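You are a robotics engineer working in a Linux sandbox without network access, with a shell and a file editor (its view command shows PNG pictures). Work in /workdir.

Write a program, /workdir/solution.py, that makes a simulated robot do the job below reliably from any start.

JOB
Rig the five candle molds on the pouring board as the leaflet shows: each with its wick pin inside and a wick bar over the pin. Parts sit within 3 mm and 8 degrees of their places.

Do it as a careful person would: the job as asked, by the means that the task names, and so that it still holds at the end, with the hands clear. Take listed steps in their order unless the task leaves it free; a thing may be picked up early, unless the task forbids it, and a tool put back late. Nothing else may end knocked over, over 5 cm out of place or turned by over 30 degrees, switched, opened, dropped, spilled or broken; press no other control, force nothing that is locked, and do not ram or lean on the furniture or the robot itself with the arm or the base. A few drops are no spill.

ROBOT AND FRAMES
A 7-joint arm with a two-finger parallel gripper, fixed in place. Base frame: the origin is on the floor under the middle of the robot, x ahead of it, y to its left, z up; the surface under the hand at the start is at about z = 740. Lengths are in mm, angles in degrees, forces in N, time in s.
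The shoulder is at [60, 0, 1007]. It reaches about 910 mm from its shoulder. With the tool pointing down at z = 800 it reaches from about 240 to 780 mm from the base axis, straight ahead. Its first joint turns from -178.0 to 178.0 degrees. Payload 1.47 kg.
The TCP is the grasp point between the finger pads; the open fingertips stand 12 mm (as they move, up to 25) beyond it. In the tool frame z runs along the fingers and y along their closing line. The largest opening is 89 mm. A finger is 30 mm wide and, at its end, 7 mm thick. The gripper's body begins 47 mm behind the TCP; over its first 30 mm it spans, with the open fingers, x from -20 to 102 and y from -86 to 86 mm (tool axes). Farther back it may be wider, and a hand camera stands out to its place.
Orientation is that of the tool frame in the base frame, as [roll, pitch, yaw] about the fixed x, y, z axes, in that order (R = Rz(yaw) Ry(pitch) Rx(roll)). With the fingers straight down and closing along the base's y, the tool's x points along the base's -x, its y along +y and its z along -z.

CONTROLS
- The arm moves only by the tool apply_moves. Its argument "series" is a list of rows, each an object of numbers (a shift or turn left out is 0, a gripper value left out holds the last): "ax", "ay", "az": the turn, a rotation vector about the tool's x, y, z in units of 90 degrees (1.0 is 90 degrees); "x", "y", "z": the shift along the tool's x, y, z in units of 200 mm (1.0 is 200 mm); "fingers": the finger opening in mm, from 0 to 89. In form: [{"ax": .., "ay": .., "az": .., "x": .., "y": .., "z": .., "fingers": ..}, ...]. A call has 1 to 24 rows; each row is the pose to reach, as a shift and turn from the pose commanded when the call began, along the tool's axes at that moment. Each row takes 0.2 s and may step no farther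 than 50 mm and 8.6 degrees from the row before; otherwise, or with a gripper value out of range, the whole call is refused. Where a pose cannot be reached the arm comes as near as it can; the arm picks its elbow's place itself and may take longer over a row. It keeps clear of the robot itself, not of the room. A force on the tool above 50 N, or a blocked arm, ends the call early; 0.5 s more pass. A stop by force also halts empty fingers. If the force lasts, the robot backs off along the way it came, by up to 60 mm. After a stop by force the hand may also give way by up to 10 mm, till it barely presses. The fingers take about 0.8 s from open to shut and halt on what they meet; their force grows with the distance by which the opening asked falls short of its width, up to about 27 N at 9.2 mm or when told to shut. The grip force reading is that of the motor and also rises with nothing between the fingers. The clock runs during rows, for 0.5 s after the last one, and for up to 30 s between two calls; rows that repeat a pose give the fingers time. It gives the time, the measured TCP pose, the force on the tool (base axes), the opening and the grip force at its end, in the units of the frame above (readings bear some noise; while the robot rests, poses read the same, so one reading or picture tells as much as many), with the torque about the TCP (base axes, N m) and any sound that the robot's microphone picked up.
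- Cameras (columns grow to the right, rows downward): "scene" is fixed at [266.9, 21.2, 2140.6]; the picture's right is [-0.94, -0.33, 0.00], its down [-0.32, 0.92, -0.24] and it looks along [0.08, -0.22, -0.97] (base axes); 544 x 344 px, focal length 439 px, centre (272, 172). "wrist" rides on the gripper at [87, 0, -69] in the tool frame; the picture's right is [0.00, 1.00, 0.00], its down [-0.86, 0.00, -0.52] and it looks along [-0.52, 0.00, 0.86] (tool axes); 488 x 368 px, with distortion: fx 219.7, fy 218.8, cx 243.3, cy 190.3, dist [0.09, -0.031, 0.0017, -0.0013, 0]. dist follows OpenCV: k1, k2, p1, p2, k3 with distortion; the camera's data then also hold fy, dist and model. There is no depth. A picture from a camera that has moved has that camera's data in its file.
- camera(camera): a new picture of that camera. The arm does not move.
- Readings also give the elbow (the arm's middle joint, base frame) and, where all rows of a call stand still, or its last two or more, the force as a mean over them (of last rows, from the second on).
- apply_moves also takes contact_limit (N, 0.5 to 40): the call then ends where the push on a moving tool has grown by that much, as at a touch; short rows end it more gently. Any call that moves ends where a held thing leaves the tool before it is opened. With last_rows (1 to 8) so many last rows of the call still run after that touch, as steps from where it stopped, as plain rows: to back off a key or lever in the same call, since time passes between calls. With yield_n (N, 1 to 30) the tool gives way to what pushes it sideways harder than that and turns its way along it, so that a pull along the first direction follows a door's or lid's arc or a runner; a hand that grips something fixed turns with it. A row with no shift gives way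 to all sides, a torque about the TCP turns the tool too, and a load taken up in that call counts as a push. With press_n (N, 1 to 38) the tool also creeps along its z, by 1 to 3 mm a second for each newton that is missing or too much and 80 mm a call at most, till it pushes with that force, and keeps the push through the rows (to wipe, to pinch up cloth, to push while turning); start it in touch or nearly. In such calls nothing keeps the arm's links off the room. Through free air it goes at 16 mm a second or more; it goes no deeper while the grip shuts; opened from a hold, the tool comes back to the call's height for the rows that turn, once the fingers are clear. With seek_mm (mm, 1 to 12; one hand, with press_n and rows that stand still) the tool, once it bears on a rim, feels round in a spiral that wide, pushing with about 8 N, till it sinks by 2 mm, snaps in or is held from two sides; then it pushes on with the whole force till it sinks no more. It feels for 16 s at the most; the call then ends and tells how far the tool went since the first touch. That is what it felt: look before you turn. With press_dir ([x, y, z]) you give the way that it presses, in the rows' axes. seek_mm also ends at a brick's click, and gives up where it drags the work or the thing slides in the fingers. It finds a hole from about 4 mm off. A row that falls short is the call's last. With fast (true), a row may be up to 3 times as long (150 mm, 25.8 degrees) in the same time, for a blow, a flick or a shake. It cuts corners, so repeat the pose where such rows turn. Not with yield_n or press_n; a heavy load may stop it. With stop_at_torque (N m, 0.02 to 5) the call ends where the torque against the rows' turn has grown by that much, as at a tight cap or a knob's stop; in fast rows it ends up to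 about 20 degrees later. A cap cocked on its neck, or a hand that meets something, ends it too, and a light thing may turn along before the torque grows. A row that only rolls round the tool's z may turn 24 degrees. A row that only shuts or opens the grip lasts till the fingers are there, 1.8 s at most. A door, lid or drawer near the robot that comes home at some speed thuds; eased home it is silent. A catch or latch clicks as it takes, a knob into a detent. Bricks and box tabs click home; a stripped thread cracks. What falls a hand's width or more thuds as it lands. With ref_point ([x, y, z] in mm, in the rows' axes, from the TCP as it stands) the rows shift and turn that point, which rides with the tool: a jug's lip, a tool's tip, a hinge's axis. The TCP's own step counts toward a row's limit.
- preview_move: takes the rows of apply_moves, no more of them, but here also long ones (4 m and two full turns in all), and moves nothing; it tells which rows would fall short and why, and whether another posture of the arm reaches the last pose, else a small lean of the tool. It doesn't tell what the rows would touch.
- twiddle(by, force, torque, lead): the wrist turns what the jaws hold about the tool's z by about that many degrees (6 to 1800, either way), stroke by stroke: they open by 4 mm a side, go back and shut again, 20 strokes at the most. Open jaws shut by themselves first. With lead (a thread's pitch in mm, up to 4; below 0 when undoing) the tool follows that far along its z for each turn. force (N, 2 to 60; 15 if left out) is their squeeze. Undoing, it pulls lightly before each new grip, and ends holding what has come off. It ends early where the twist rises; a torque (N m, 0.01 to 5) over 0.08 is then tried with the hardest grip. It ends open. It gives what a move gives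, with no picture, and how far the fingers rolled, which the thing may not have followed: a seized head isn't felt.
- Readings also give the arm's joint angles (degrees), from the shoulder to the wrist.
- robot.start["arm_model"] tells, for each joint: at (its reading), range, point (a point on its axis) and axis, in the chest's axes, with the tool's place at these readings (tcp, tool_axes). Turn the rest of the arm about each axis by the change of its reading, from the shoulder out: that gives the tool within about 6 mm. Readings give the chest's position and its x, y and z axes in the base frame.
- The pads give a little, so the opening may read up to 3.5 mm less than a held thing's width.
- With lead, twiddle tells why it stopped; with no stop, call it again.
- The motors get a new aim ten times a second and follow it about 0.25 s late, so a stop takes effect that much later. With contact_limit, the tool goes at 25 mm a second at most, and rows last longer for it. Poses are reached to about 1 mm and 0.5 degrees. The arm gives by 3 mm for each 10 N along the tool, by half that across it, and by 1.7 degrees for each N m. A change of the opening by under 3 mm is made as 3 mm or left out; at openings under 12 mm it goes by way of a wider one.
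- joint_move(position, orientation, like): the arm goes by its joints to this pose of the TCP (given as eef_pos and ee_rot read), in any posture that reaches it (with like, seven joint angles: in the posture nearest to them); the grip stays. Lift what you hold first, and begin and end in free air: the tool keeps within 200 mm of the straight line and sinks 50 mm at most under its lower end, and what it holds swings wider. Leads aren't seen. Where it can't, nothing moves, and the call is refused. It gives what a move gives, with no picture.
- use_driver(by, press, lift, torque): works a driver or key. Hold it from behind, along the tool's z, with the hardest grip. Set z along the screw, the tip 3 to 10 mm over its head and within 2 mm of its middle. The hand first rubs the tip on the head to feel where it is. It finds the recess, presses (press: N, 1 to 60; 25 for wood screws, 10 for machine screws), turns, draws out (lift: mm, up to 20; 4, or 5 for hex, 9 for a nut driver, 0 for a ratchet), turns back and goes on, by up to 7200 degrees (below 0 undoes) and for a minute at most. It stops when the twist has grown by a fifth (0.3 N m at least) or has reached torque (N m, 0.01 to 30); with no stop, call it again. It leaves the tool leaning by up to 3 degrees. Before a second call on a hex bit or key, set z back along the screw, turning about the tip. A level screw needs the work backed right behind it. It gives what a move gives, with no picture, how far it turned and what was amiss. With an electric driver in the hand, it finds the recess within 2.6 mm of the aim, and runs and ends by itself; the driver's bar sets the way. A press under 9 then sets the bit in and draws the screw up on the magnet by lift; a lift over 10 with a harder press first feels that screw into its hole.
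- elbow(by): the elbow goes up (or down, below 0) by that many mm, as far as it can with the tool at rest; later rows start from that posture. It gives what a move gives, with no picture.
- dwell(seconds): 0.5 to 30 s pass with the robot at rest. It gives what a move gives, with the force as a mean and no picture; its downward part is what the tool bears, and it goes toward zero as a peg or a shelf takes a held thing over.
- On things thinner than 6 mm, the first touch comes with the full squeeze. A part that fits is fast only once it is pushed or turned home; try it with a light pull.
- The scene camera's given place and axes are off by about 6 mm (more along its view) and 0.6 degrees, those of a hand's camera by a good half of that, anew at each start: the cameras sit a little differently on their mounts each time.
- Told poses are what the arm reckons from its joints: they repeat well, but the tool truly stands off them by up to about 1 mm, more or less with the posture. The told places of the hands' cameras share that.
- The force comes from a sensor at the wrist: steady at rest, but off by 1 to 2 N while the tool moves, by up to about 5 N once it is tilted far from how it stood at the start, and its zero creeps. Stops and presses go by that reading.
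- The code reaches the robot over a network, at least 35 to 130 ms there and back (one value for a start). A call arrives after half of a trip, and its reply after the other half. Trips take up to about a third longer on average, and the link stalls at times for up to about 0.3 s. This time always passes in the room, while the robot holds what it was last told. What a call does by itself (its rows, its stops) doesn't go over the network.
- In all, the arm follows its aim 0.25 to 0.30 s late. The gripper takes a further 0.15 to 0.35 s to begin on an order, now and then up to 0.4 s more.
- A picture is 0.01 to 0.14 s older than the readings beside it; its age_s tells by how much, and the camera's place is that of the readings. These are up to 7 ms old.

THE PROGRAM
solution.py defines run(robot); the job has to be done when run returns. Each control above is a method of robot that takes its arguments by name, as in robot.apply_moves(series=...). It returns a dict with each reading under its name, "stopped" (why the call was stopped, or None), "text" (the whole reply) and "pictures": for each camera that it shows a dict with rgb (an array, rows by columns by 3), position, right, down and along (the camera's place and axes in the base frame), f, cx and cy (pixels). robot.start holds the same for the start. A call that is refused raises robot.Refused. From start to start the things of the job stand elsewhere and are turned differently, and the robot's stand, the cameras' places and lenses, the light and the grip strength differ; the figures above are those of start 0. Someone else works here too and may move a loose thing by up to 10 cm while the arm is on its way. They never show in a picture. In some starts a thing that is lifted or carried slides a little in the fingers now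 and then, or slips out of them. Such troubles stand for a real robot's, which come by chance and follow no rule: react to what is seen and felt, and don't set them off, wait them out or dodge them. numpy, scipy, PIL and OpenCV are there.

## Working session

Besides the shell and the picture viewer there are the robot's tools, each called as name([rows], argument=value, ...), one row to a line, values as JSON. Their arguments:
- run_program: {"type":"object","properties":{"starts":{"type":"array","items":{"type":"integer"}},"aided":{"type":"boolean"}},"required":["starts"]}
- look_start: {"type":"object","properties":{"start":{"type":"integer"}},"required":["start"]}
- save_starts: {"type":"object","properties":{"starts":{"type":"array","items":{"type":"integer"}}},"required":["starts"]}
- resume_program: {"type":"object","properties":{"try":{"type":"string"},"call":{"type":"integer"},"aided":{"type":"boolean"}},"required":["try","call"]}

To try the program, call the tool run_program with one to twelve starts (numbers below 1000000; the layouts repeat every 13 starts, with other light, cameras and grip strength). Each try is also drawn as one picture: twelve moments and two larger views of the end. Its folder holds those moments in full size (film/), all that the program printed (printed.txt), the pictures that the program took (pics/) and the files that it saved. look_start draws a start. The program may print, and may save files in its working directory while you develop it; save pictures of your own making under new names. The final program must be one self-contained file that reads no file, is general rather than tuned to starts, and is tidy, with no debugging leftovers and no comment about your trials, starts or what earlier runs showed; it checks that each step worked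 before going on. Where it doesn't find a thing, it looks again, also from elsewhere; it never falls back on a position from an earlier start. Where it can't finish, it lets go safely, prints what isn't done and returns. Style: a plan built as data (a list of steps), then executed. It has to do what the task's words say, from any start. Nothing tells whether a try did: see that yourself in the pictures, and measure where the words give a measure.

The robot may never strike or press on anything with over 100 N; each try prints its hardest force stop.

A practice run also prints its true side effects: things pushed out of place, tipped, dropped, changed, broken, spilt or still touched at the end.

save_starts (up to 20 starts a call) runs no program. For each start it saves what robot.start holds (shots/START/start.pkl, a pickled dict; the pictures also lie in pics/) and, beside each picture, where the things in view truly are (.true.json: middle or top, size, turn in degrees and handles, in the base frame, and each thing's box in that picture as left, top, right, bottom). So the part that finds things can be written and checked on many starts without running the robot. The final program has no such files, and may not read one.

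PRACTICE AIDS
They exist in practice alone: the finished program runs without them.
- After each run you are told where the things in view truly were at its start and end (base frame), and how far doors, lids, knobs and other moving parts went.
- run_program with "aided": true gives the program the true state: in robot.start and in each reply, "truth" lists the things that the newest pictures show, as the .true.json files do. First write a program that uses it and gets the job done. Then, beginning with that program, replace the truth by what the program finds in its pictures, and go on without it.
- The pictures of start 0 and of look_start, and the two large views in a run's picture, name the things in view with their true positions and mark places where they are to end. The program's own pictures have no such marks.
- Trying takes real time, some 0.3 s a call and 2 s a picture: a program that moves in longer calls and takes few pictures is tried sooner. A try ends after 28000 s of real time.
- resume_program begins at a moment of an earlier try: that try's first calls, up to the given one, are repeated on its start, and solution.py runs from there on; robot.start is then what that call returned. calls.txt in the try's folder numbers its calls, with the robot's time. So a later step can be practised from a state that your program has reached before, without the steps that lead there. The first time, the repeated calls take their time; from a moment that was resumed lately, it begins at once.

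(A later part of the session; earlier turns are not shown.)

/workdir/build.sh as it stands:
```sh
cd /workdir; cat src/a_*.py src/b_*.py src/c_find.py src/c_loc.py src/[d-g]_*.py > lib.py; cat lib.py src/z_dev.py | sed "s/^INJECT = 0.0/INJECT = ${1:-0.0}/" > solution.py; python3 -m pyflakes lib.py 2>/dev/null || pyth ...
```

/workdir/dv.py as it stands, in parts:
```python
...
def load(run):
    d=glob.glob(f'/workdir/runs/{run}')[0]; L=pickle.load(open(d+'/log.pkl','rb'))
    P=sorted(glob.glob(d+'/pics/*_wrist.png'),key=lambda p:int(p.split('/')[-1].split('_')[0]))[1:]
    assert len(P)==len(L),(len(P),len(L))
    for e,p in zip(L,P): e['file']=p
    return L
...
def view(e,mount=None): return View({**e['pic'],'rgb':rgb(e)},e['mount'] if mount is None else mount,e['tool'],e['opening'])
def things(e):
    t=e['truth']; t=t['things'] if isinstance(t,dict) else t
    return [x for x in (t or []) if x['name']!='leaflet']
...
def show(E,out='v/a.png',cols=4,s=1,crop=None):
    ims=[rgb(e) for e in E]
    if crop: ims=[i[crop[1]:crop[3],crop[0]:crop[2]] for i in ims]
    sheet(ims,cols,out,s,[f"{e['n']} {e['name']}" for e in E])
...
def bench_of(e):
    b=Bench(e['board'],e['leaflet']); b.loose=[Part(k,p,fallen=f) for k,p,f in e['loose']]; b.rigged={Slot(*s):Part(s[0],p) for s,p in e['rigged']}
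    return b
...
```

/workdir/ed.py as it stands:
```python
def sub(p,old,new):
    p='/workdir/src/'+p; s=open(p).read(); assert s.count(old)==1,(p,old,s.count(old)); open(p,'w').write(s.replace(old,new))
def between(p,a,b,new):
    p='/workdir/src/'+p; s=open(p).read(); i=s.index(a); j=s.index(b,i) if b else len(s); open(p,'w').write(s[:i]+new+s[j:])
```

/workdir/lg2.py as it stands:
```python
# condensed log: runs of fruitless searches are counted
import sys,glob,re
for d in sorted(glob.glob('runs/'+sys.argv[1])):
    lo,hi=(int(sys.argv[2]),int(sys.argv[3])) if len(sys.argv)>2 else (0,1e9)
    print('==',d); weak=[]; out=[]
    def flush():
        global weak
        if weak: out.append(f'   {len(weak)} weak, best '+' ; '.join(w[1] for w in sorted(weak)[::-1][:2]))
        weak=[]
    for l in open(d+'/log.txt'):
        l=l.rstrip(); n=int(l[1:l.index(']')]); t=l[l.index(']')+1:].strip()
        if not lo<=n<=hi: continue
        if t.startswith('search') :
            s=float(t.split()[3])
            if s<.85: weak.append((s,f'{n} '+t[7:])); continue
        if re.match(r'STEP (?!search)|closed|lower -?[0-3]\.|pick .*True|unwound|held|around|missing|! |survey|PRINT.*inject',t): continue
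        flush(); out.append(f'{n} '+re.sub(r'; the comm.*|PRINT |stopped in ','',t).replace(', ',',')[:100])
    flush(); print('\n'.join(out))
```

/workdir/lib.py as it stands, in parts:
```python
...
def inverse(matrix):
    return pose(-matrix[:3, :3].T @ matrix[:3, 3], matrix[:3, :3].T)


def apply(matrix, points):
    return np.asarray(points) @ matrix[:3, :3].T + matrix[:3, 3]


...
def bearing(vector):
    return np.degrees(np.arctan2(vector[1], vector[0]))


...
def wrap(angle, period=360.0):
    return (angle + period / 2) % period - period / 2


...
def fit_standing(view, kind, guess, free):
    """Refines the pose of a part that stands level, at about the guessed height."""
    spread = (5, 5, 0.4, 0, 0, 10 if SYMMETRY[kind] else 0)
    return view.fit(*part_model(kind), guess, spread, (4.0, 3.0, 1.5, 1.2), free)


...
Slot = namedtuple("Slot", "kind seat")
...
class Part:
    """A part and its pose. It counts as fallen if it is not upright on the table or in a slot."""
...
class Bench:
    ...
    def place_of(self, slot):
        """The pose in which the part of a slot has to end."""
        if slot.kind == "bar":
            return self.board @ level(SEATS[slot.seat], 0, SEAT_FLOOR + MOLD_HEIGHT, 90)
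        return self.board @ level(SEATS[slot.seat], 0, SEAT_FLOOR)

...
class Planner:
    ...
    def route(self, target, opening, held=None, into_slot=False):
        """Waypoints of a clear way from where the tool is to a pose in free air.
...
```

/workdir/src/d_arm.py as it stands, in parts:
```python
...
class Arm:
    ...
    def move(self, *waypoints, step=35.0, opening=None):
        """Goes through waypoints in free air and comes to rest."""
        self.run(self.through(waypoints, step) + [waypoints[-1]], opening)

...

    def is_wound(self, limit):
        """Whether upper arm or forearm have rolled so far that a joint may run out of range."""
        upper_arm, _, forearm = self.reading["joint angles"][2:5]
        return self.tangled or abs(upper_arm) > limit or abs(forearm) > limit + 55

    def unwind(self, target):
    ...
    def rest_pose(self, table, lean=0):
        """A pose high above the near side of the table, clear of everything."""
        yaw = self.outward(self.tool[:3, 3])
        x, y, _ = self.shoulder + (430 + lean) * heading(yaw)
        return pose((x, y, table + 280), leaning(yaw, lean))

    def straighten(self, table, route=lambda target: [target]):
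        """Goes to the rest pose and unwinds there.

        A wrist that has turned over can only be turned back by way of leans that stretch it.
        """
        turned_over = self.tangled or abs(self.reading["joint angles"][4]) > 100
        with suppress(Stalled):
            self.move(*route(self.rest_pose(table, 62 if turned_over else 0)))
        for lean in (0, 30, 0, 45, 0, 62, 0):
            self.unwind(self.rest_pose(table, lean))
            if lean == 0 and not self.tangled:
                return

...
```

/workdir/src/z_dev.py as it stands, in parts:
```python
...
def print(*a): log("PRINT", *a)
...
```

run_program(starts=[12,4], aided=true)

```text
start 12: the program ran to its end; ended at 718 s after 186 calls; force stops 0; side effects: none; picture: runs/024_start12/film.png
truly, at the start (base frame, mm): wick pin middle [201.0, -525.0, 784.0], turned -118.0 degrees; wick pin middle [131.0, -756.0, 784.0], turned 59.0 degrees; wick pin middle [416.0, -592.0, 784.0], turned 138.0 degrees; wick pin middle [293.0, -779.0, 784.0], turned -165.0 degrees; wick pin middle [178.0, -616.0, 784.0], turned 20.0 degrees; hexagonal mold middle [188.0, -436.0, 772.0], turned 133.0 degrees; round mold middle [440.0, -310.0, 772.0], turned -123.0 degrees; diamond mold middle [472.0, -127.0, 772.0], turned 58.0 degrees; oval mold middle [710.0, -205.0, 772.0], turned 114.0 degrees; square mold middle [298.0, -353.0, 772.0], turned 50.0 degrees; wick bar middle [360.0, -326.0, 746.0], turned 108.0 degrees; wick bar middle [398.0, -222.0, 746.0], turned -170.0 degrees; wick bar middle [509.0, -558.0, 746.0], turned -131.0 degrees; wick bar middle [95.0, -690.0, 746.0], turned 67.0 degrees; wick bar middle [269.0, -422.0, 746.0], turned -49.0 degrees
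truly, at the end (base frame, mm): wick pin middle [201.0, -525.0, 784.0], turned -118.0 degrees; wick pin middle [131.0, -756.0, 784.0], turned 59.0 degrees; wick pin middle [416.0, -592.0, 784.0], turned 138.0 degrees; wick pin middle [293.0, -779.0, 784.0], turned -165.0 degrees; wick pin middle [178.0, -616.0, 784.0], turned 20.0 degrees; hexagonal mold middle [188.0, -436.0, 772.0], turned 133.0 degrees; round mold middle [440.0, -310.0, 772.0], turned -123.0 degrees; diamond mold middle [472.0, -127.0, 772.0], turned 58.0 degrees; oval mold middle [710.0, -205.0, 772.0], turned 114.0 degrees; square mold middle [298.0, -353.0, 772.0], turned 50.0 degrees; wick bar middle [360.0, -326.0, 746.0], turned 108.0 degrees; wick bar middle [398.0, -222.0, 746.0], turned -170.0 degrees; wick bar middle [509.0, -558.0, 746.0], turned -131.0 degrees; wick bar middle [95.0, -690.0, 746.0], turned 67.0 degrees; wick bar middle [269.0, -422.0, 746.0], turned -49.0 degrees
[-83, 136, 136, 26]  o  [-3, 118, 0, 71]
[34, 51, 158, -95] STALL o  [-2, 118, 0, 71]
[57, 77, -26, 96]  o  [-2, 118, 0, 71]
[9, 136, -175, 27]  o  [-2, 118, 0, 71]
[48, 69, 150, -88]  o  [-1, 118, 0, 71]
[-104, 89, -34, 87]  o  [-2, 118, 0, 71]
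[0, 147, 169, 18]  o  [-2, 118, 0, 71]
[93, 112, 26, 65] STALL o  [-1, 118, 0, 71]
[-71, 75, -138, -95]  o  [2, 118, 0, 71]
[-130, 159, 17, -52]  o  [-2, 118, 0, 71]
[-112, 66, 133, -95]  o  [-2, 118, 0, 71]
[-39, 55, 24, 100]  o  [-2, 118, -1, 71]
[80, 150, 163, 38]  o  [-2, 118, 0, 71]
[-48, 28, -137, -90] STALL o  [1, 118, 0, 71]

start 4: the program ran to its end; ended at 630 s after 166 calls; force stops 0; side effects: none; picture: runs/024_start4/film.png
truly, at the start (base frame, mm): wick pin middle [838.0, -363.0, 784.0], turned -50.0 degrees; wick pin middle [502.0, -118.0, 784.0], turned -109.0 degrees; wick pin middle [616.0, -419.0, 784.0], turned 3.0 degrees; wick pin middle [434.0, -166.0, 784.0], turned -174.0 degrees; wick pin middle [447.0, -236.0, 784.0], turned -6.0 degrees; hexagonal mold middle [430.0, -68.0, 772.0], turned 10.0 degrees; round mold middle [795.0, 298.0, 772.0], turned -140.0 degrees; diamond mold middle [495.0, 186.0, 772.0], turned 176.0 degrees; oval mold middle [755.0, 102.0, 772.0], turned -98.0 degrees; square mold middle [740.0, -21.0, 772.0], turned -94.0 degrees; wick bar middle [569.0, -2.0, 746.0], turned -65.0 degrees; wick bar middle [510.0, -255.0, 746.0], turned 141.0 degrees; wick bar middle [447.0, -352.0, 746.0], turned 64.0 degrees; wick bar middle [515.0, 5.0, 746.0], turned -76.0 degrees; wick bar middle [752.0, -223.0, 746.0], turned -102.0 degrees
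truly, at the end (base frame, mm): wick pin middle [838.0, -363.0, 784.0], turned -50.0 degrees; wick pin middle [502.0, -118.0, 784.0], turned -109.0 degrees; wick pin middle [616.0, -419.0, 784.0], turned 3.0 degrees; wick pin middle [434.0, -166.0, 784.0], turned -174.0 degrees; wick pin middle [447.0, -236.0, 784.0], turned -6.0 degrees; hexagonal mold middle [430.0, -68.0, 772.0], turned 10.0 degrees; round mold middle [795.0, 298.0, 772.0], turned -140.0 degrees; diamond mold middle [495.0, 186.0, 772.0], turned 176.0 degrees; oval mold middle [755.0, 102.0, 772.0], turned -98.0 degrees; square mold middle [740.0, -21.0, 772.0], turned -94.0 degrees; wick bar middle [569.0, -2.0, 746.0], turned -65.0 degrees; wick bar middle [510.0, -255.0, 746.0], turned 141.0 degrees; wick bar middle [447.0, -352.0, 746.0], turned 64.0 degrees; wick bar middle [515.0, 5.0, 746.0], turned -76.0 degrees; wick bar middle [752.0, -223.0, 746.0], turned -102.0 degrees
[-94, 140, -155, 7]  o  [-2, 118, 0, 71]
[-36, 25, -147, -91] STALL o  [-3, 118, 0, 71]
[90, 94, -109, -79] STALL o  [0, 118, 0, 71]
[-6, 145, -153, 24]  o  [-3, 118, 0, 71]
[-10, 131, -108, -7] STALL o  [-5, 118, -1, 71]
[89, 91, -112, -80] STALL o  [0, 118, 0, 71]
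[2, 149, 166, 25]  o  [1, 118, 0, 71]
[92, 96, -102, -71] STALL o  [0, 118, 0, 71]
[-77, 66, -127, -95]  o  [-2, 118, 0, 71]
[-9, 150, -168, 32]  o  [-2, 118, 0, 71]
[87, 89, -113, -83] STALL o  [1, 118, 0, 71]
[91, 73, 51, 109] STALL o  [0, 118, 0, 71]
[11, 162, -7, -75]  o  [-2, 118, 0, 71]
[-83, 82, -130, -92]  o  [-4, 118, -1, 71]
```

```bash
cd /workdir; python - <<'E'
from ed import *
sub('d_arm.py','''    def is_wound(self, limit):
        """Whether upper arm or forearm have rolled so far that a joint may run out of range."""
        upper_arm, _, forearm = self.reading["joint angles"][2:5]
        return self.tangled or abs(upper_arm) > limit or abs(forearm) > limit + 55
''','''    def is_turned_over(self):
        return self.tangled or abs(self.reading["joint angles"][4]) > 110

    def is_wound(self, limit):
        """Whether upper arm or forearm have rolled so far that a joint may run out of range."""
        return self.is_turned_over() or abs(self.reading["joint angles"][2]) > limit
''')
sub('d_arm.py','''        turned_over = self.tangled or abs(self.reading["joint angles"][4]) > 100
        with suppress(Stalled):
            self.move(*route(self.rest_pose(table, 62 if turned_over else 0)))
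''','''        with suppress(Stalled):
            self.move(*route(self.rest_pose(table, 62 if self.is_turned_over() else 0)))
''')
E
sh build.sh 0.15; grep -n "stalled" lib.py
```

```text
(no output)
```

run_program(starts=[130,131,132,133,134,135,136,137,142], aided=true)

```text
start 130: the program ran to its end; ended at 1706 s after 763 calls; force stops 0; side effects: none; picture: runs/025_start130/film.png
truly, at the start (base frame, mm): wick pin middle [302.0, -351.0, 784.0], turned 156.0 degrees; wick pin middle [226.0, -712.0, 784.0], turned -151.0 degrees; wick pin middle [250.0, -446.0, 784.0], turned 103.0 degrees; wick pin middle [425.0, -625.0, 784.0], turned -65.0 degrees; wick pin middle [130.0, -446.0, 784.0], turned 8.0 degrees; hexagonal mold middle [352.0, -445.0, 772.0], turned -174.0 degrees; round mold middle [591.0, -22.0, 772.0], turned 112.0 degrees; diamond mold middle [672.0, -200.0, 772.0], turned -128.0 degrees; oval mold middle [710.0, -311.0, 772.0], turned -93.0 degrees; square mold middle [328.0, -127.0, 772.0], turned 90.0 degrees; wick bar middle [425.0, -341.0, 746.0], turned -51.0 degrees; wick bar middle [528.0, -181.0, 746.0], turned 123.0 degrees; wick bar middle [217.0, -580.0, 746.0], turned 69.0 degrees; wick bar middle [352.0, -249.0, 746.0], turned 140.0 degrees; wick bar middle [79.0, -501.0, 746.0], turned -11.0 degrees
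truly, at the end (base frame, mm): 
 PRINT pin in the hexagon seat: injected: the held thing left the tool
[278] INJECT pin [-326, 59, 159]
[278] PRINT pick up a fallen part: injected: the held thing left the tool
[362] INJECT oval [266, -73, 191]
[362] PRINT oval in the oval seat: injected: the held thing left the tool
[375] PRINT pick up a fallen part: the hand met something above the oval
[425] INJECT oval [124, 137, 159]
[425] PRINT pick up a fallen part: injected: the held thing left the tool
[494] INJECT diamond [33, 95, 192]
[494] PRINT diamond in the diamond seat: injected: the held thing left the tool
[576] PRINT diamond in the diamond seat: the diamond is not between the fingers
[763] PRINT All five molds are rigged.

start 131: the program ran to its end; ended at 986 s after 505 calls; force stops 0; side effects: none; picture: runs/025_start131/film.png
truly, at the start (base frame, mm): wick pin middle [269.0, -319.0, 784.0], turned -162.0 degrees; wick pin middle [386.0, -685.0, 784.0], turned 167.0 degrees; wick pin middle [399.0, -281.0, 784.0], turned 93.0 degrees; wick pin middle [251.0, -447.0, 784.0], turned 84.0 degrees; wick pin middle [308.0, -464.0, 784.0], turned -91.0 degrees; hexagonal mold middle [579.0, -53.0, 772.0], turned 170.0 degrees; round mold middle [740.0, -241.0, 772.0], turned 111.0 degrees; diamond mold middle [713.0, -143.0, 772.0], turned 131.0 degrees; oval mold middle [546.0, -502.0, 772.0], turned 12.0 degrees; square mold middle [504.0, -157.0, 772.0], turned 26.0 degrees; wick bar middle [210.0, -543.0, 746.0], turned 48.0 degrees; wick bar middle [348.0, -352.0, 746.0], turned -155.0 degrees; wick bar middle [602.0, -436.0, 746.0], turned -36.0 degrees; wick bar middle [376.0, -772.0, 746.0], turned 144.0 degrees; wick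 bar middle [221.0, -627.0, 746.0], turned -71.0 degrees
truly, at the end (base frame, mm): 
[57] INJECT pin [-160, 1, 140]
[57] PRINT pin in the square seat: injected: the held thing left the tool
[78] INJECT pin [-56, 228, 205]
[78] PRINT pin in the oval seat: injected: the held thing left the tool
[163] INJECT pin [-159, 149, 204]
[163] PRINT pin in the round seat: injected: the held thing left the tool
[267] INJECT oval [10, -96, 137]
[267] PRINT oval in the oval seat: injected: the held thing left the tool
[427] INJECT bar [81, -1, 156]
[427] PRINT bar in the round seat: injected: the held thing left the tool
[505] PRINT All five molds are rigged.

start 132: the program ran to its end; ended at 901 s after 491 calls; force stops 0; side effects: none; picture: runs/025_start132/film.png
truly, at the start (base frame, mm): wick pin middle [348.0, -371.0, 784.0], turned 96.0 degrees; wick pin middle [263.0, -315.0, 784.0], turned 171.0 degrees; wick pin middle [295.0, -466.0, 784.0], turned -128.0 degrees; wick pin middle [271.0, -567.0, 784.0], turned 103.0 degrees; wick pin middle [411.0, -660.0, 784.0], turned 109.0 degrees; hexagonal mold middle [724.0, -197.0, 772.0], turned -109.0 degrees; round mold middle [831.0, -151.0, 772.0], turned -85.0 degrees; diamond mold middle [531.0, 14.0, 772.0], turned -156.0 degrees; oval mold middle [583.0, -122.0, 772.0], turned -149.0 degrees; square mold middle [699.0, -334.0, 772.0], turned 85.0 degrees; wick bar middle [603.0, -453.0, 746.0], turned 80.0 degrees; wick bar middle [259.0, -231.0, 746.0], turned 90.0 degrees; wick bar middle [141.0, -422.0, 746.0], turned 96.0 degrees; wick bar middle [460.0, -178.0, 746.0], turned -36.0 degrees; wick bar middle [166.0, -616.0, 746.0], turned -111.0 degrees
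truly, at the end (base frame, mm): wick pin middle [561.0, -349.0, 805.0], turned 112.0 degrees; wick pin middle [391.0, -519.0, 805.0], turned 171.0 degrees; wick pin middle [449.0, -462.0, 805.0], turned -113.0 degrees; wick pin middle [505.0, -405.0, 805.0], turned 132.0 degrees; wick pin middle [618.0, -292.0, 805.0], turned 139.0 degrees; hexagonal mold middle [618.0, -293.0, 793.0], turned -75.0 degrees; round mold middle [562.0, -349.0, 793.0], turned 39.0 degrees; diamond mold middle [504.0, -405.0, 793.0], turned -135.0 degrees; oval mold middle [448.0, -463.0, 793.0], turned 45.0 degrees; square mold middle [392.0, -519.0, 793.0], turned 45.0 degrees; wick bar middle [619.0, -293.0, 832.0], turned 136.0 degrees; wick bar middle [562.0, -349.0, 832.0], turned 135.0 degrees; wick bar middle [392.0, -519.0, 832.0], turned 135.0 degrees; wick bar middle [449.0, -463.0, 832.0], turned -45.0 degrees; wick bar middle [505.0, -406.0, 832.0], turned -45.0 degrees
[197] INJECT diamond [315, 277, 193]
[197] PRINT diamond in the diamond seat: injected: the held thing left the tool
[274] INJECT round [407, -46, 172]
[274] PRINT round in the round seat: injected: the held thing left the tool
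[437] PRINT bar in the hexagon seat: the bar is not between the fingers
[491] PRINT All five molds are rigged.

start 133: the program ran to its end; ended at 606 s after 354 calls; force stops 0; side effects: none; picture: runs/025_start133/film.png
truly, at the start (base frame, mm): wick pin middle [199.0, -406.0, 784.0], turned -1.0 degrees; wick pin middle [165.0, -496.0, 784.0], turned 180.0 degrees; wick pin middle [273.0, -616.0, 784.0], turned -18.0 degrees; wick pin middle [435.0, -618.0, 784.0], turned 111.0 degrees; wick pin middle [128.0, -662.0, 784.0], turned 19.0 degrees; hexagonal mold middle [524.0, -137.0, 772.0], turned 152.0 degrees; round mold middle [752.0, -342.0, 772.0], turned -73.0 degrees; diamond mold middle [675.0, -143.0, 772.0], turned 10.0 degrees; oval mold middle [604.0, -207.0, 772.0], turned 141.0 degrees; square mold middle [408.0, -177.0, 772.0], turned 95.0 degrees; wick bar middle [449.0, -259.0, 746.0], turned -87.0 degrees; wick bar middle [402.0, -343.0, 746.0], turned -153.0 degrees; wick bar middle [279.0, -435.0, 746.0], turned -176.0 degrees; wick bar middle [251.0, -334.0, 746.0], turned 50.0 degrees; wick bar middle [533.0, -508.0, 746.0], turned 132.0 degrees
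truly, at the end (base frame, mm): wick pin middle [412.0, -498.0, 805.0], turned 14.0 degrees; wick pin middle [356.0, -554.0, 805.0], turned -166.0 degrees; wick pin middle [470.0, -441.0, 805.0], turned 12.0 degrees; wick pin middle [583.0, -328.0, 805.0], turned 141.0 degrees; wick pin middle [526.0, -384.0, 805.0], turned 63.0 degrees; hexagonal mold middle [583.0, -328.0, 793.0], turned 165.0 degrees; round mold middle [526.0, -384.0, 793.0], turned -43.0 degrees; diamond mold middle [470.0, -441.0, 793.0], turned 45.0 degrees; oval mold middle [413.0, -498.0, 793.0], turned 45.0 degrees; square mold middle [357.0, -555.0, 793.0], turned -45.0 degrees; wick bar middle [413.0, -498.0, 832.0], turned -44.0 degrees; wick bar middle [583.0, -328.0, 832.0], turned 135.0 degrees; wick bar middle [470.0, -441.0, 832.0], turned 134.0 degrees; wick bar middle [526.0, -385.0, 832.0], turned 135.0 degrees; wick bar middle [357.0, -555.0, 832.0], turned 134.0 degrees
[354] PRINT All five molds are rigged.

start 134: the program ran to its end; ended at 1453 s after 690 calls; force stops 0; side effects: none; picture: runs/025_start134/film.png
truly, at the start (base frame, mm): wick pin middle [838.0, -363.0, 784.0], turned -50.0 degrees; wick pin middle [502.0, -118.0, 784.0], turned -109.0 degrees; wick pin middle [616.0, -419.0, 784.0], turned 3.0 degrees; wick pin middle [434.0, -166.0, 784.0], turned -174.0 degrees; wick pin middle [447.0, -236.0, 784.0], turned -6.0 degrees; hexagonal mold middle [430.0, -68.0, 772.0], turned 10.0 degrees; round mold middle [795.0, 298.0, 772.0], turned -140.0 degrees; diamond mold middle [495.0, 186.0, 772.0], turned 176.0 degrees; oval mold middle [755.0, 102.0, 772.0], turned -98.0 degrees; square mold middle [740.0, -21.0, 772.0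], turned -94.0 degrees; wick bar middle [569.0, -2.0, 746.0], turned -65.0 degrees; wick bar middle [510.0, -255.0, 746.0], turned 141.0 degrees; wick bar middle [447.0, -352.0, 746.0], turned 64.0 degrees; wick bar middle [515.0, 5.0, 746.0], turned -76.0 degrees; wick bar middle [752.0, -223.0, 746.0], turned -102.0 degrees
truly, at the end (base frame, mm): wick pin middle [644.0, 130.0, 805.0], turned -20.0 degrees; wick pin middle [644.0, -190.0, 805.0], turned -110.0 degrees; wick pin middle [644.0, 50.0, 805.0], turned 33.0 degrees; wick pin middle [644.0, -30.0, 805.0], turned -144.0 degrees; wick pin middle [643.0, -110.0, 805.0], turned 125.0 degrees; hexagonal mold middle [644.0, 129.0, 793.0], turned 90.0 degrees; round mold middle [644.0, 49.0, 793.0], turned -95.0 degrees; diamond mold middle [644.0, -30.0, 793.0], turned 90.0 degrees; oval mold middle [644.0, -110.0, 793.0], turned 90.0 degrees; square mold middle [644.0, -190.0, 793.0], turned -180.0 degrees; wick bar middle [644.0, 131.0, 832.0], turned -1.0 degrees; wick bar middle [644.0, -110.0, 832.0], turned 180.0 degrees; wick bar middle [644.0, -190.0, 832.0], turned -179.0 degrees; wick bar middle [645.0, -30.0, 832.0], turned 0.0 degrees; wick bar middle [645.0, 50.0, 832.0], turned 0.0 degrees
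val in the oval seat: injected: the held thing left the tool
[416] INJECT bar [-160, 101, 157]
[416] PRINT bar in the square seat: injected: the held thing left the tool
[434] PRINT pick up a fallen part: the arm fell short
[465] PRINT bar in the square seat: stopped in row 1: the held thing left the tool; the commanded pose is now 
[486] INJECT bar [-322, 195, 102]
[486] PRINT bar in the square seat: injected: the held thing left the tool
[508] INJECT bar [-318, 206, 156]
[508] PRINT bar in the square seat: injected: the held thing left the tool
[559] INJECT bar [-318, 172, 157]
[559] PRINT bar in the square seat: injected: the held thing left the tool
[687] PRINT All five molds are rigged.

start 135: the program ran to its end; ended at 1729 s after 826 calls; force stops 0; side effects: none; picture: runs/025_start135/film.png
truly, at the start (base frame, mm): wick pin middle [411.0, -768.0, 784.0], turned -44.0 degrees; wick pin middle [229.0, -403.0, 784.0], turned 92.0 degrees; wick pin middle [321.0, -461.0, 784.0], turned 154.0 degrees; wick pin middle [148.0, -660.0, 784.0], turned -53.0 degrees; wick pin middle [311.0, -682.0, 784.0], turned -138.0 degrees; hexagonal mold middle [581.0, -472.0, 772.0], turned -56.0 degrees; round mold middle [400.0, -353.0, 772.0], turned -101.0 degrees; diamond mold middle [657.0, -114.0, 772.0], turned -178.0 degrees; oval mold middle [501.0, -225.0, 772.0], turned -28.0 degrees; square mold middle [317.0, -191.0, 772.0], turned 50.0 degrees; wick bar middle [505.0, -542.0, 746.0], turned -103.0 degrees; wick bar middle [62.0, -554.0, 746.0], turned 27.0 degrees; wick bar middle [292.0, -308.0, 746.0], turned 24.0 degrees; wick bar middle [260.0, -487.0, 746.0], turned -24.0 degrees; wick bar middle [168.0, -409.0, 746.0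], turned 139.0 degrees
truly, at the end (base frame, mm): wick pin middle [582.0, -328.0, 805.0], turned -14.0 degrees; wick pin middle [413.0, -497.0, 805.0], turned -112.0 degrees; wick pin middle [356.0, -554.0, 805.0], turned 154.0 degrees; wick pin middle [470.0, -441.0, 805.0], turned -30.0 degrees; wick pin middle [526.0, -384.0, 805.0], turned -71.0 degrees; hexagonal mold middle [583.0, -328.0, 793.0], turned 105.0 degrees; round mold middle [526.0, -384.0, 793.0], turned -78.0 degrees; diamond mold middle [469.0, -442.0, 793.0], turned -134.0 degrees; oval mold middle [413.0, -498.0, 793.0], turned -135.0 degrees; square mold middle [356.0, -555.0, 793.0], turned -45.0 degrees; wick bar middle [356.0, -555.0, 832.0], turned -45.0 degrees; wick bar middle [525.0, -384.0, 832.0], turned 135.0 degrees; wick bar middle [470.0, -442.0, 832.0], turned -45.0 degrees; wick bar middle [413.0, -498.0, 832.0], turned -46.0 degrees; wick bar middle [583.0, -328.0, 832.0], turned 135.0 degrees
 up a fallen part: stopped in row 14: the held thing left the tool; the commanded pose is now 
[369] PRINT pin in the round seat: stopped in row 15: the held thing left the tool; the commanded pose is now 
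[532] INJECT hexagon [129, -27, 191]
[532] PRINT hexagon in the hexagon seat: injected: the held thing left the tool
[602] INJECT hexagon [318, 209, 135]
[602] PRINT hexagon in the hexagon seat: injected: the held thing left the tool
[706] PRINT pick up a fallen part: stopped in row 12: the held thing left the tool; the commanded pose is now 
[734] PRINT bar in the diamond seat: stopped in row 7: the held thing left the tool; the commanded pose is now
[826] PRINT All five molds are rigged.

start 136: the program ran to its end; ended at 699 s after 393 calls; force stops 0; side effects: none; picture: runs/025_start136/film.png
truly, at the start (base frame, mm): wick pin middle [335.0, -637.0, 784.0], turned 60.0 degrees; wick pin middle [250.0, -616.0, 784.0], turned -43.0 degrees; wick pin middle [150.0, -457.0, 784.0], turned -59.0 degrees; wick pin middle [218.0, -564.0, 784.0], turned 126.0 degrees; wick pin middle [225.0, -464.0, 784.0], turned 21.0 degrees; hexagonal mold middle [517.0, -265.0, 772.0], turned -5.0 degrees; round mold middle [718.0, -70.0, 772.0], turned -87.0 degrees; diamond mold middle [744.0, -241.0, 772.0], turned 60.0 degrees; oval mold middle [649.0, -403.0, 772.0], turned 105.0 degrees; square mold middle [340.0, -421.0, 772.0], turned -63.0 degrees; wick bar middle [498.0, -173.0, 746.0], turned -166.0 degrees; wick bar middle [360.0, -239.0, 746.0], turned -135.0 degrees; wick bar middle [545.0, -505.0, 746.0], turned -123.0 degrees; wick bar middle [314.0, -325.0, 746.0], turned -73.0 degrees; wick bar middle [395.0, -295.0, 746.0], turned -13.0 degrees
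truly, at the end (base frame, mm): wick pin middle [618.0, -292.0, 805.0], turned 90.0 degrees; wick pin middle [448.0, -463.0, 805.0], turned -13.0 degrees; wick pin middle [504.0, -406.0, 805.0], turned -29.0 degrees; wick pin middle [392.0, -519.0, 805.0], turned 141.0 degrees; wick pin middle [562.0, -349.0, 805.0], turned 66.0 degrees; hexagonal mold middle [619.0, -293.0, 793.0], turned 45.0 degrees; round mold middle [562.0, -349.0, 793.0], turned -87.0 degrees; diamond mold middle [505.0, -406.0, 793.0], turned 45.0 degrees; oval mold middle [449.0, -462.0, 793.0], turned 45.0 degrees; square mold middle [391.0, -519.0, 793.0], turned -134.0 degrees; wick bar middle [505.0, -406.0, 832.0], turned 134.0 degrees; wick bar middle [562.0, -349.0, 832.0], turned 134.0 degrees; wick bar middle [618.0, -293.0, 832.0], turned -45.0 degrees; wick bar middle [392.0, -519.0, 832.0], turned -46.0 degrees; wick bar middle [449.0, -463.0, 832.0], turned -46.0 degrees
[140] INJECT square [-128, 108, 174]
[140] PRINT square in the square seat: injected: the held thing left the tool
[393] PRINT All five molds are rigged.

start 137: the program ran to its end; ended at 1004 s after 509 calls; force stops 0; side effects: none; picture: runs/025_start137/film.png
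truly, at the start (base frame, mm): wick pin middle [237.0, -677.0, 784.0], turned -148.0 degrees; wick pin middle [314.0, -725.0, 784.0], turned -24.0 degrees; wick pin middle [443.0, -573.0, 784.0], turned -137.0 degrees; wick pin middle [198.0, -611.0, 784.0], turned 10.0 degrees; wick pin middle [162.0, -377.0, 784.0], turned -141.0 degrees; hexagonal mold middle [716.0, -261.0, 772.0], turned -107.0 degrees; round mold middle [763.0, -431.0, 772.0], turned 170.0 degrees; diamond mold middle [501.0, -77.0, 772.0], turned -149.0 degrees; oval mold middle [569.0, -237.0, 772.0], turned -98.0 degrees; square mold middle [405.0, -217.0, 772.0], turned -45.0 degrees; wick bar middle [560.0, -492.0, 746.0], turned -36.0 degrees; wick bar middle [380.0, -337.0, 746.0], turned 112.0 degrees; wick bar middle [228.0, -313.0, 746.0], turned -4.0 degrees; wick bar middle [188.0, -513.0, 746.0], turned -137.0 degrees; wick bar middle [254.0, -406.0, 746.0], turned -149.0 degrees
truly, at the end (base frame, mm): wick pin middle [434.0, -476.0, 805.0], turned -118.0 degrees; wick pin middle [548.0, -364.0, 805.0], turned 24.0 degrees; wick pin middle [491.0, -420.0, 805.0], turned -123.0 degrees; wick pin middle [377.0, -533.0, 805.0], turned 105.0 degrees; wick pin middle [321.0, -589.0, 805.0], turned -126.0 degrees; hexagonal mold middle [548.0, -364.0, 793.0], turned -75.0 degrees; round mold middle [491.0, -420.0, 793.0], turned -40.0 degrees; diamond mold middle [434.0, -476.0, 793.0], turned -134.0 degrees; oval mold middle [378.0, -533.0, 793.0], turned -135.0 degrees; square mold middle [321.0, -590.0, 793.0], turned -135.0 degrees; wick bar middle [322.0, -589.0, 832.0], turned -45.0 degrees; wick bar middle [378.0, -533.0, 832.0], turned 135.0 degrees; wick bar middle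 [435.0, -476.0, 832.0], turned -45.0 degrees; wick bar middle [491.0, -420.0, 832.0], turned -45.0 degrees; wick bar middle [548.0, -363.0, 832.0], turned -45.0 degrees
[73] INJECT pin [-263, 71, 205]
[73] PRINT pin in the oval seat: injected: the held thing left the tool
[263] INJECT round [80, 7, 189]
[263] PRINT round in the round seat: injected: the held thing left the tool
[509] PRINT All five molds are rigged.

start 142: the program ran to its end; ended at 1171 s after 555 calls; force stops 0; side effects: none; picture: runs/025_start142/film.png
truly, at the start (base frame, mm): wick pin middle [201.0, -525.0, 784.0], turned -118.0 degrees; wick pin middle [131.0, -756.0, 784.0], turned 59.0 degrees; wick pin middle [416.0, -592.0, 784.0], turned 138.0 degrees; wick pin middle [293.0, -779.0, 784.0], turned -165.0 degrees; wick pin middle [178.0, -616.0, 784.0], turned 20.0 degrees; hexagonal mold middle [188.0, -436.0, 772.0], turned 133.0 degrees; round mold middle [440.0, -310.0, 772.0], turned -123.0 degrees; diamond mold middle [472.0, -127.0, 772.0], turned 58.0 degrees; oval mold middle [710.0, -205.0, 772.0], turned 114.0 degrees; square mold middle [298.0, -353.0, 772.0], turned 50.0 degrees; wick bar middle [360.0, -326.0, 746.0], turned 108.0 degrees; wick bar middle [398.0, -222.0, 746.0], turned -170.0 degrees; wick bar middle [509.0, -558.0, 746.0], turned -131.0 degrees; wick bar middle [95.0, -690.0, 746.0], turned 67.0 degrees; wick bar middle [269.0, -422.0, 746.0], turned -49.0 degrees
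truly, at the end (base frame, mm): wick pin middle [321.0, -589.0, 805.0], turned -46.0 degrees; wick pin middle [491.0, -420.0, 805.0], turned 103.0 degrees; wick pin middle [434.0, -477.0, 805.0], turned 153.0 degrees; wick pin middle [547.0, -364.0, 805.0], turned -120.0 degrees; wick pin middle [377.0, -533.0, 805.0], turned 58.0 degrees; hexagonal mold middle [548.0, -363.0, 793.0], turned -135.0 degrees; round mold middle [491.0, -420.0, 793.0], turned -73.0 degrees; diamond mold middle [435.0, -477.0, 793.0], turned 45.0 degrees; oval mold middle [378.0, -533.0, 793.0], turned 45.0 degrees; square mold middle [321.0, -590.0, 793.0], turned -45.0 degrees; wick bar middle [435.0, -477.0, 832.0], turned 135.0 degrees; wick bar middle [491.0, -421.0, 832.0], turned 134.0 degrees; wick bar middle [378.0, -533.0, 832.0], turned 134.0 degrees; wick bar middle [548.0, -363.0, 832.0], turned 135.0 degrees; wick bar middle [321.0, -590.0, 832.0], turned -45.0 degrees
[52] INJECT pin [-200, 130, 187]
[52] PRINT pin in the square seat: injected: the held thing left the tool
[135] INJECT pin [-281, 86, 205]
[135] PRINT pin in the oval seat: injected: the held thing left the tool
[307] INJECT diamond [75, 59, 192]
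[307] PRINT diamond in the diamond seat: injected: the held thing left the tool
[323] INJECT diamond [89, 146, 157]
[323] PRINT pick up a fallen part: injected: the held thing left the tool
[555] PRINT All five molds are rigged.
```

```bash
cd /workdir; python lg2.py 025_start135 | cut -c1-130 | head -60; python - <<'E'
import pickle,numpy as np
M=pickle.load(open('runs/025_start134/moves.pkl','rb'))
for m in M:
    if 428<m['n']<442 and len(m['k'].get('series',[0]*9))>3: print(m['n'],m['name'][:5],np.round(m['joint angles']),np.round(m['eef_pos']),np.round(m['ee_rot']),m['gripper_width'],[l[:150] for l in m['text'].split('\n') if 'reach' in l])
E
```

```text
== runs/025_start135
64 gone ['bar@[-191,243,6]']
71 INJECT pin [-143,196,205]
80 search pin 4 1.45 [-222,123,10] 99
80 pick pin@[-222,123,10] tilt99 [-71.   0.  30.   0.] 5 False
100 search pin 4 2.48 [-361,293,43] 0
110 gone ['bar@[-181,115,6]']
110 search bar 4 2.28 [-198,99,6] 1
119 pin in the oval seat: row 14: the held thing left the tool
   1 weak, best 128 pin 4 0.75 [-37, 210, 8] 98
137 search pin 4 1.31 [-36,210,8] 96
137 pick pin@[-36,210,8] tilt96 [-29.  -6.  -0.   0.] 4 False
155 search pin 4 1.23 [320,230,9] 97
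164 pick pin@[320,230,9] tilt97 [76. -0. 30.  0.] 5 False
169 INJECT pin [315,229,124]
182 search pin 4 1.29 [355,246,9] 98
182 pick pin@[355,246,9] tilt98 [73. -0. 30.  0.] 5 False
203 search pin 4 2.62 [360,250,43] 0
250 INJECT pin [-280,-55,204]
261 search pin 4 1.3 [-360,-38,8] 96
261 pick pin@[-360,-38,8] tilt96 [ 60.  -0. -60.   0.] 4 False
266 pick up a fallen part: row 6: the held thing left the tool
275 search pin 4 1.49 [-385,103,8] 97
286 pick pin@[-385,103,8] tilt97 [-109.    0.   30.    0.] 4 False
292 pick up a fallen part: row 14: the held thing left the tool
301 search pin 4 1.4 [-332,184,8] 96
310 search pin 4 1.19 [-333,185,7] 98
310 pick pin@[-333,185,7] tilt98 [42. -8. 30.  0.] 4 False
330 search pin 4 1.36 [-436,280,8] 97
339 pick pin@[-436,280,8] tilt97 [93.  0. 30.  0.] 4 False
360 search pin 4 2.47 [-440,292,43] 0
369 pin in the round seat: row 15: the held thing left the tool
378 search pin 4 1.33 [25,162,8] 96
378 pick pin@[25,162,8] tilt96 [-37.   0. -40.   0.] 4 False
399 search pin 4 2.56 [327,211,43] 0
408 gone ['round@[13,112,32]']
408 search round 4 1.55 [23,96,32] 1
532 INJECT hexagon [129,-27,191]
   1 weak, best 541 hexagon 4 0.49 [171, -3, 41] 36
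541 STEP search
552 search hexagon 4 2.29 [413,-34,23] 89
562 search hexagon 4 2.22 [413,-34,23] 90
562 pick hexagon@[413,-34,23] tilt90 [ -5.  -0. -50.   0.] 53 False
582 search hexagon 4 1.29 [318,209,33] 1
602 INJECT hexagon [318,209,135]
614 search hexagon 4 1.22 [318,209,32] 1
693 gone ['bar@[0,0,92]']
701 search bar 4 2.02 [1,0,92] 2
701 pick bar@[1,0,92] tilt2 [ 77.   2. -10.   0.] 67 False
706 pick up a fallen part: row 12: the held thing left the tool
717 search bar 4 2.34 [-129,123,6] 2
734 bar in the diamond seat: row 7: the held thing left the tool
748 search bar 4 2.24 [-379,158,6] 1
826 All five molds are rigged.
430 apply [-21.  38. -15.  98.  28.  61.  34.] [ 531. -252.  766.] [-180.   20.  -85.] 88.0 []
432 apply [-21.  27. -17.  93.  23.  76.  40.] [ 530. -253.  897.] [180.  20. -85.] 67.8 []
433 apply [ -22.    1.   -5.  134. -176.    5.  176.] [ 501. -222.  895.] [180. -50. -27.] 67.8 []
434 apply [ -32.    6.    6.  136. -176.   12.  176.] [ 502. -220.  855.] [-180.  -50.  -28.] 67.8 ['out of reach, approached as far as the arm can: row 6 (row 6: joint 5, 7 at its end (1 is at the shoulder); short by 8.0 mm and 1.0 degrees)']
435 dwell [ -32.    6.    6.  136. -176.   12.  176.] [ 502. -220.  855.] [-180.  -50.  -28.] 67.8 []
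436 apply [ -33.    1.    6.  134. -175.    5.  175.] [ 502. -221.  896.] [180. -50. -27.] 67.8 []
437 apply [ -10.  -16.  -20.  136. -162.    2.  156.] [ 500. -219. 1020.] [180. -62. -26.] 67.8 []
438 joint [  6. -27. -37. 148. -53.  13.  40.] [ 485. -211. 1020.] [-180.  -45.  -26.] 67.8 []
439 joint [-27.  -9.   0. 118.  -0.  71.   0.] [ 445. -191. 1020.] [180.  -0. -26.] 67.8 []
440 apply [-28.   4.   2. 157.   0. -31.   0.] [ 500. -223.  896.] [-180.  -50.  -28.] 67.8 []
441 apply [-28.  33.   1. 151.   0. -54.  -1.] [ 501. -223.  775.] [180. -50. -27.] 67.8 []
```

```bash
cd /workdir; grep -H "gone" runs/02[05]_*/log.txt runs/018_*/log.txt | grep -E "@\[-?(0|80|160), 0, (92|53|54|65)\]" | cut -c6-90; python - <<'E'
from dv import *
L=load('025_start135')
for e in L:
    if 684<e['n']<=701:
        B=e['board']; T=[t for t in things(e) if t['name']=='wick bar' and abs(apply(inverse(B),np.array(t['centre']))[:2]).max()<20]
        b=bench_of(e); s=Slot('bar','diamond'); p=Part('bar',b.place_of(s)); v=view(e)
        f=fit_standing(v,'bar',p.pose,v.free); ch=inverse(p.pose)@f.pose
        print(e['n'],e['name'][:14],[(apply(inverse(B),np.array(t['centre'])).round(1).tolist(),round(wrap(t['yaw']-bearing(B[:3,0])-90,180))) for t in T],round(f.support,2),round(f.seen,2),ch[:2,3].round(1),round(bearing(ch[:3,0])))
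show([e for e in L if 684<e['n']<=701][:6],cols=3)
E
```

```text
025_start135/log.txt:[693]   gone ['bar@[0, 0, 92]']
685 watch<put_in [([0.4, -0.3, 119.7], 0)] 0.17 0.8 [-0.2 -2.7] -4
689 watch<put_in [([0.4, -0.3, 91.7], 0)] 0.94 0.52 [-0.4 -0.2] 1
693 put_in<rig [([0.4, -0.3, 91.7], -15)] 0.18 1.0 [0.1 0.1] -2
695 look_around<g [([0.4, -0.3, 91.7], -15)] 0.37 1.0 [-0.4 -2.9] -3
697 look_around<g [([0.4, -0.3, 91.7], -15)] 0.32 1.0 [0.7 1.4] -6
699 look_around<g [([0.4, -0.3, 91.7], -15)] 0.3 0.83 [0.5 1.4] -5
701 look_around<g [([0.4, -0.3, 91.7], -15)] 0.72 1.0 [ 0.4 -0.5] -14
```

View /workdir/v/a.png

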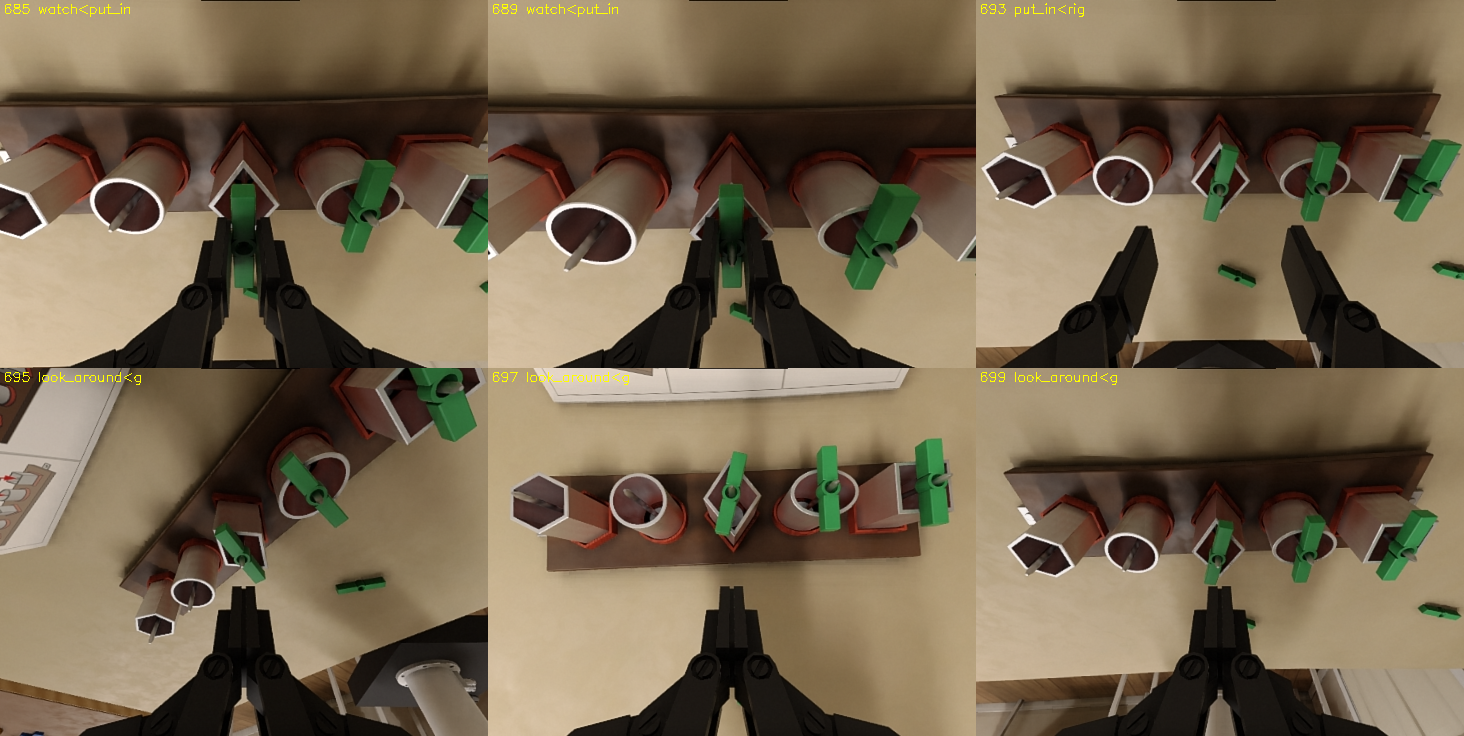

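```bash
cd /workdir; sh build.sh; cp lib.py solution.py; cp lib.py old/final_v2.py; python -c "import solution"; awk 'length>100' solution.py | wc -l; grep -n -i "open(\|pickle\|truth\|trial\|inject\|debug\|start [0-9]" solution.py | grep -v "is_open("; grep -n "print(" solution.py; wc -l solution.py; md5sum solution.py
```

```text
0
1776:            print(f"{step.name}: {trouble}")
1825:        print(f"Not done: {slot.kind} in the {slot.seat} seat.")
1827:        print("All five molds are rigged.")
1827 solution.py
ab8804314bd3d7a3219f33b4fcfe792b  solution.py
```

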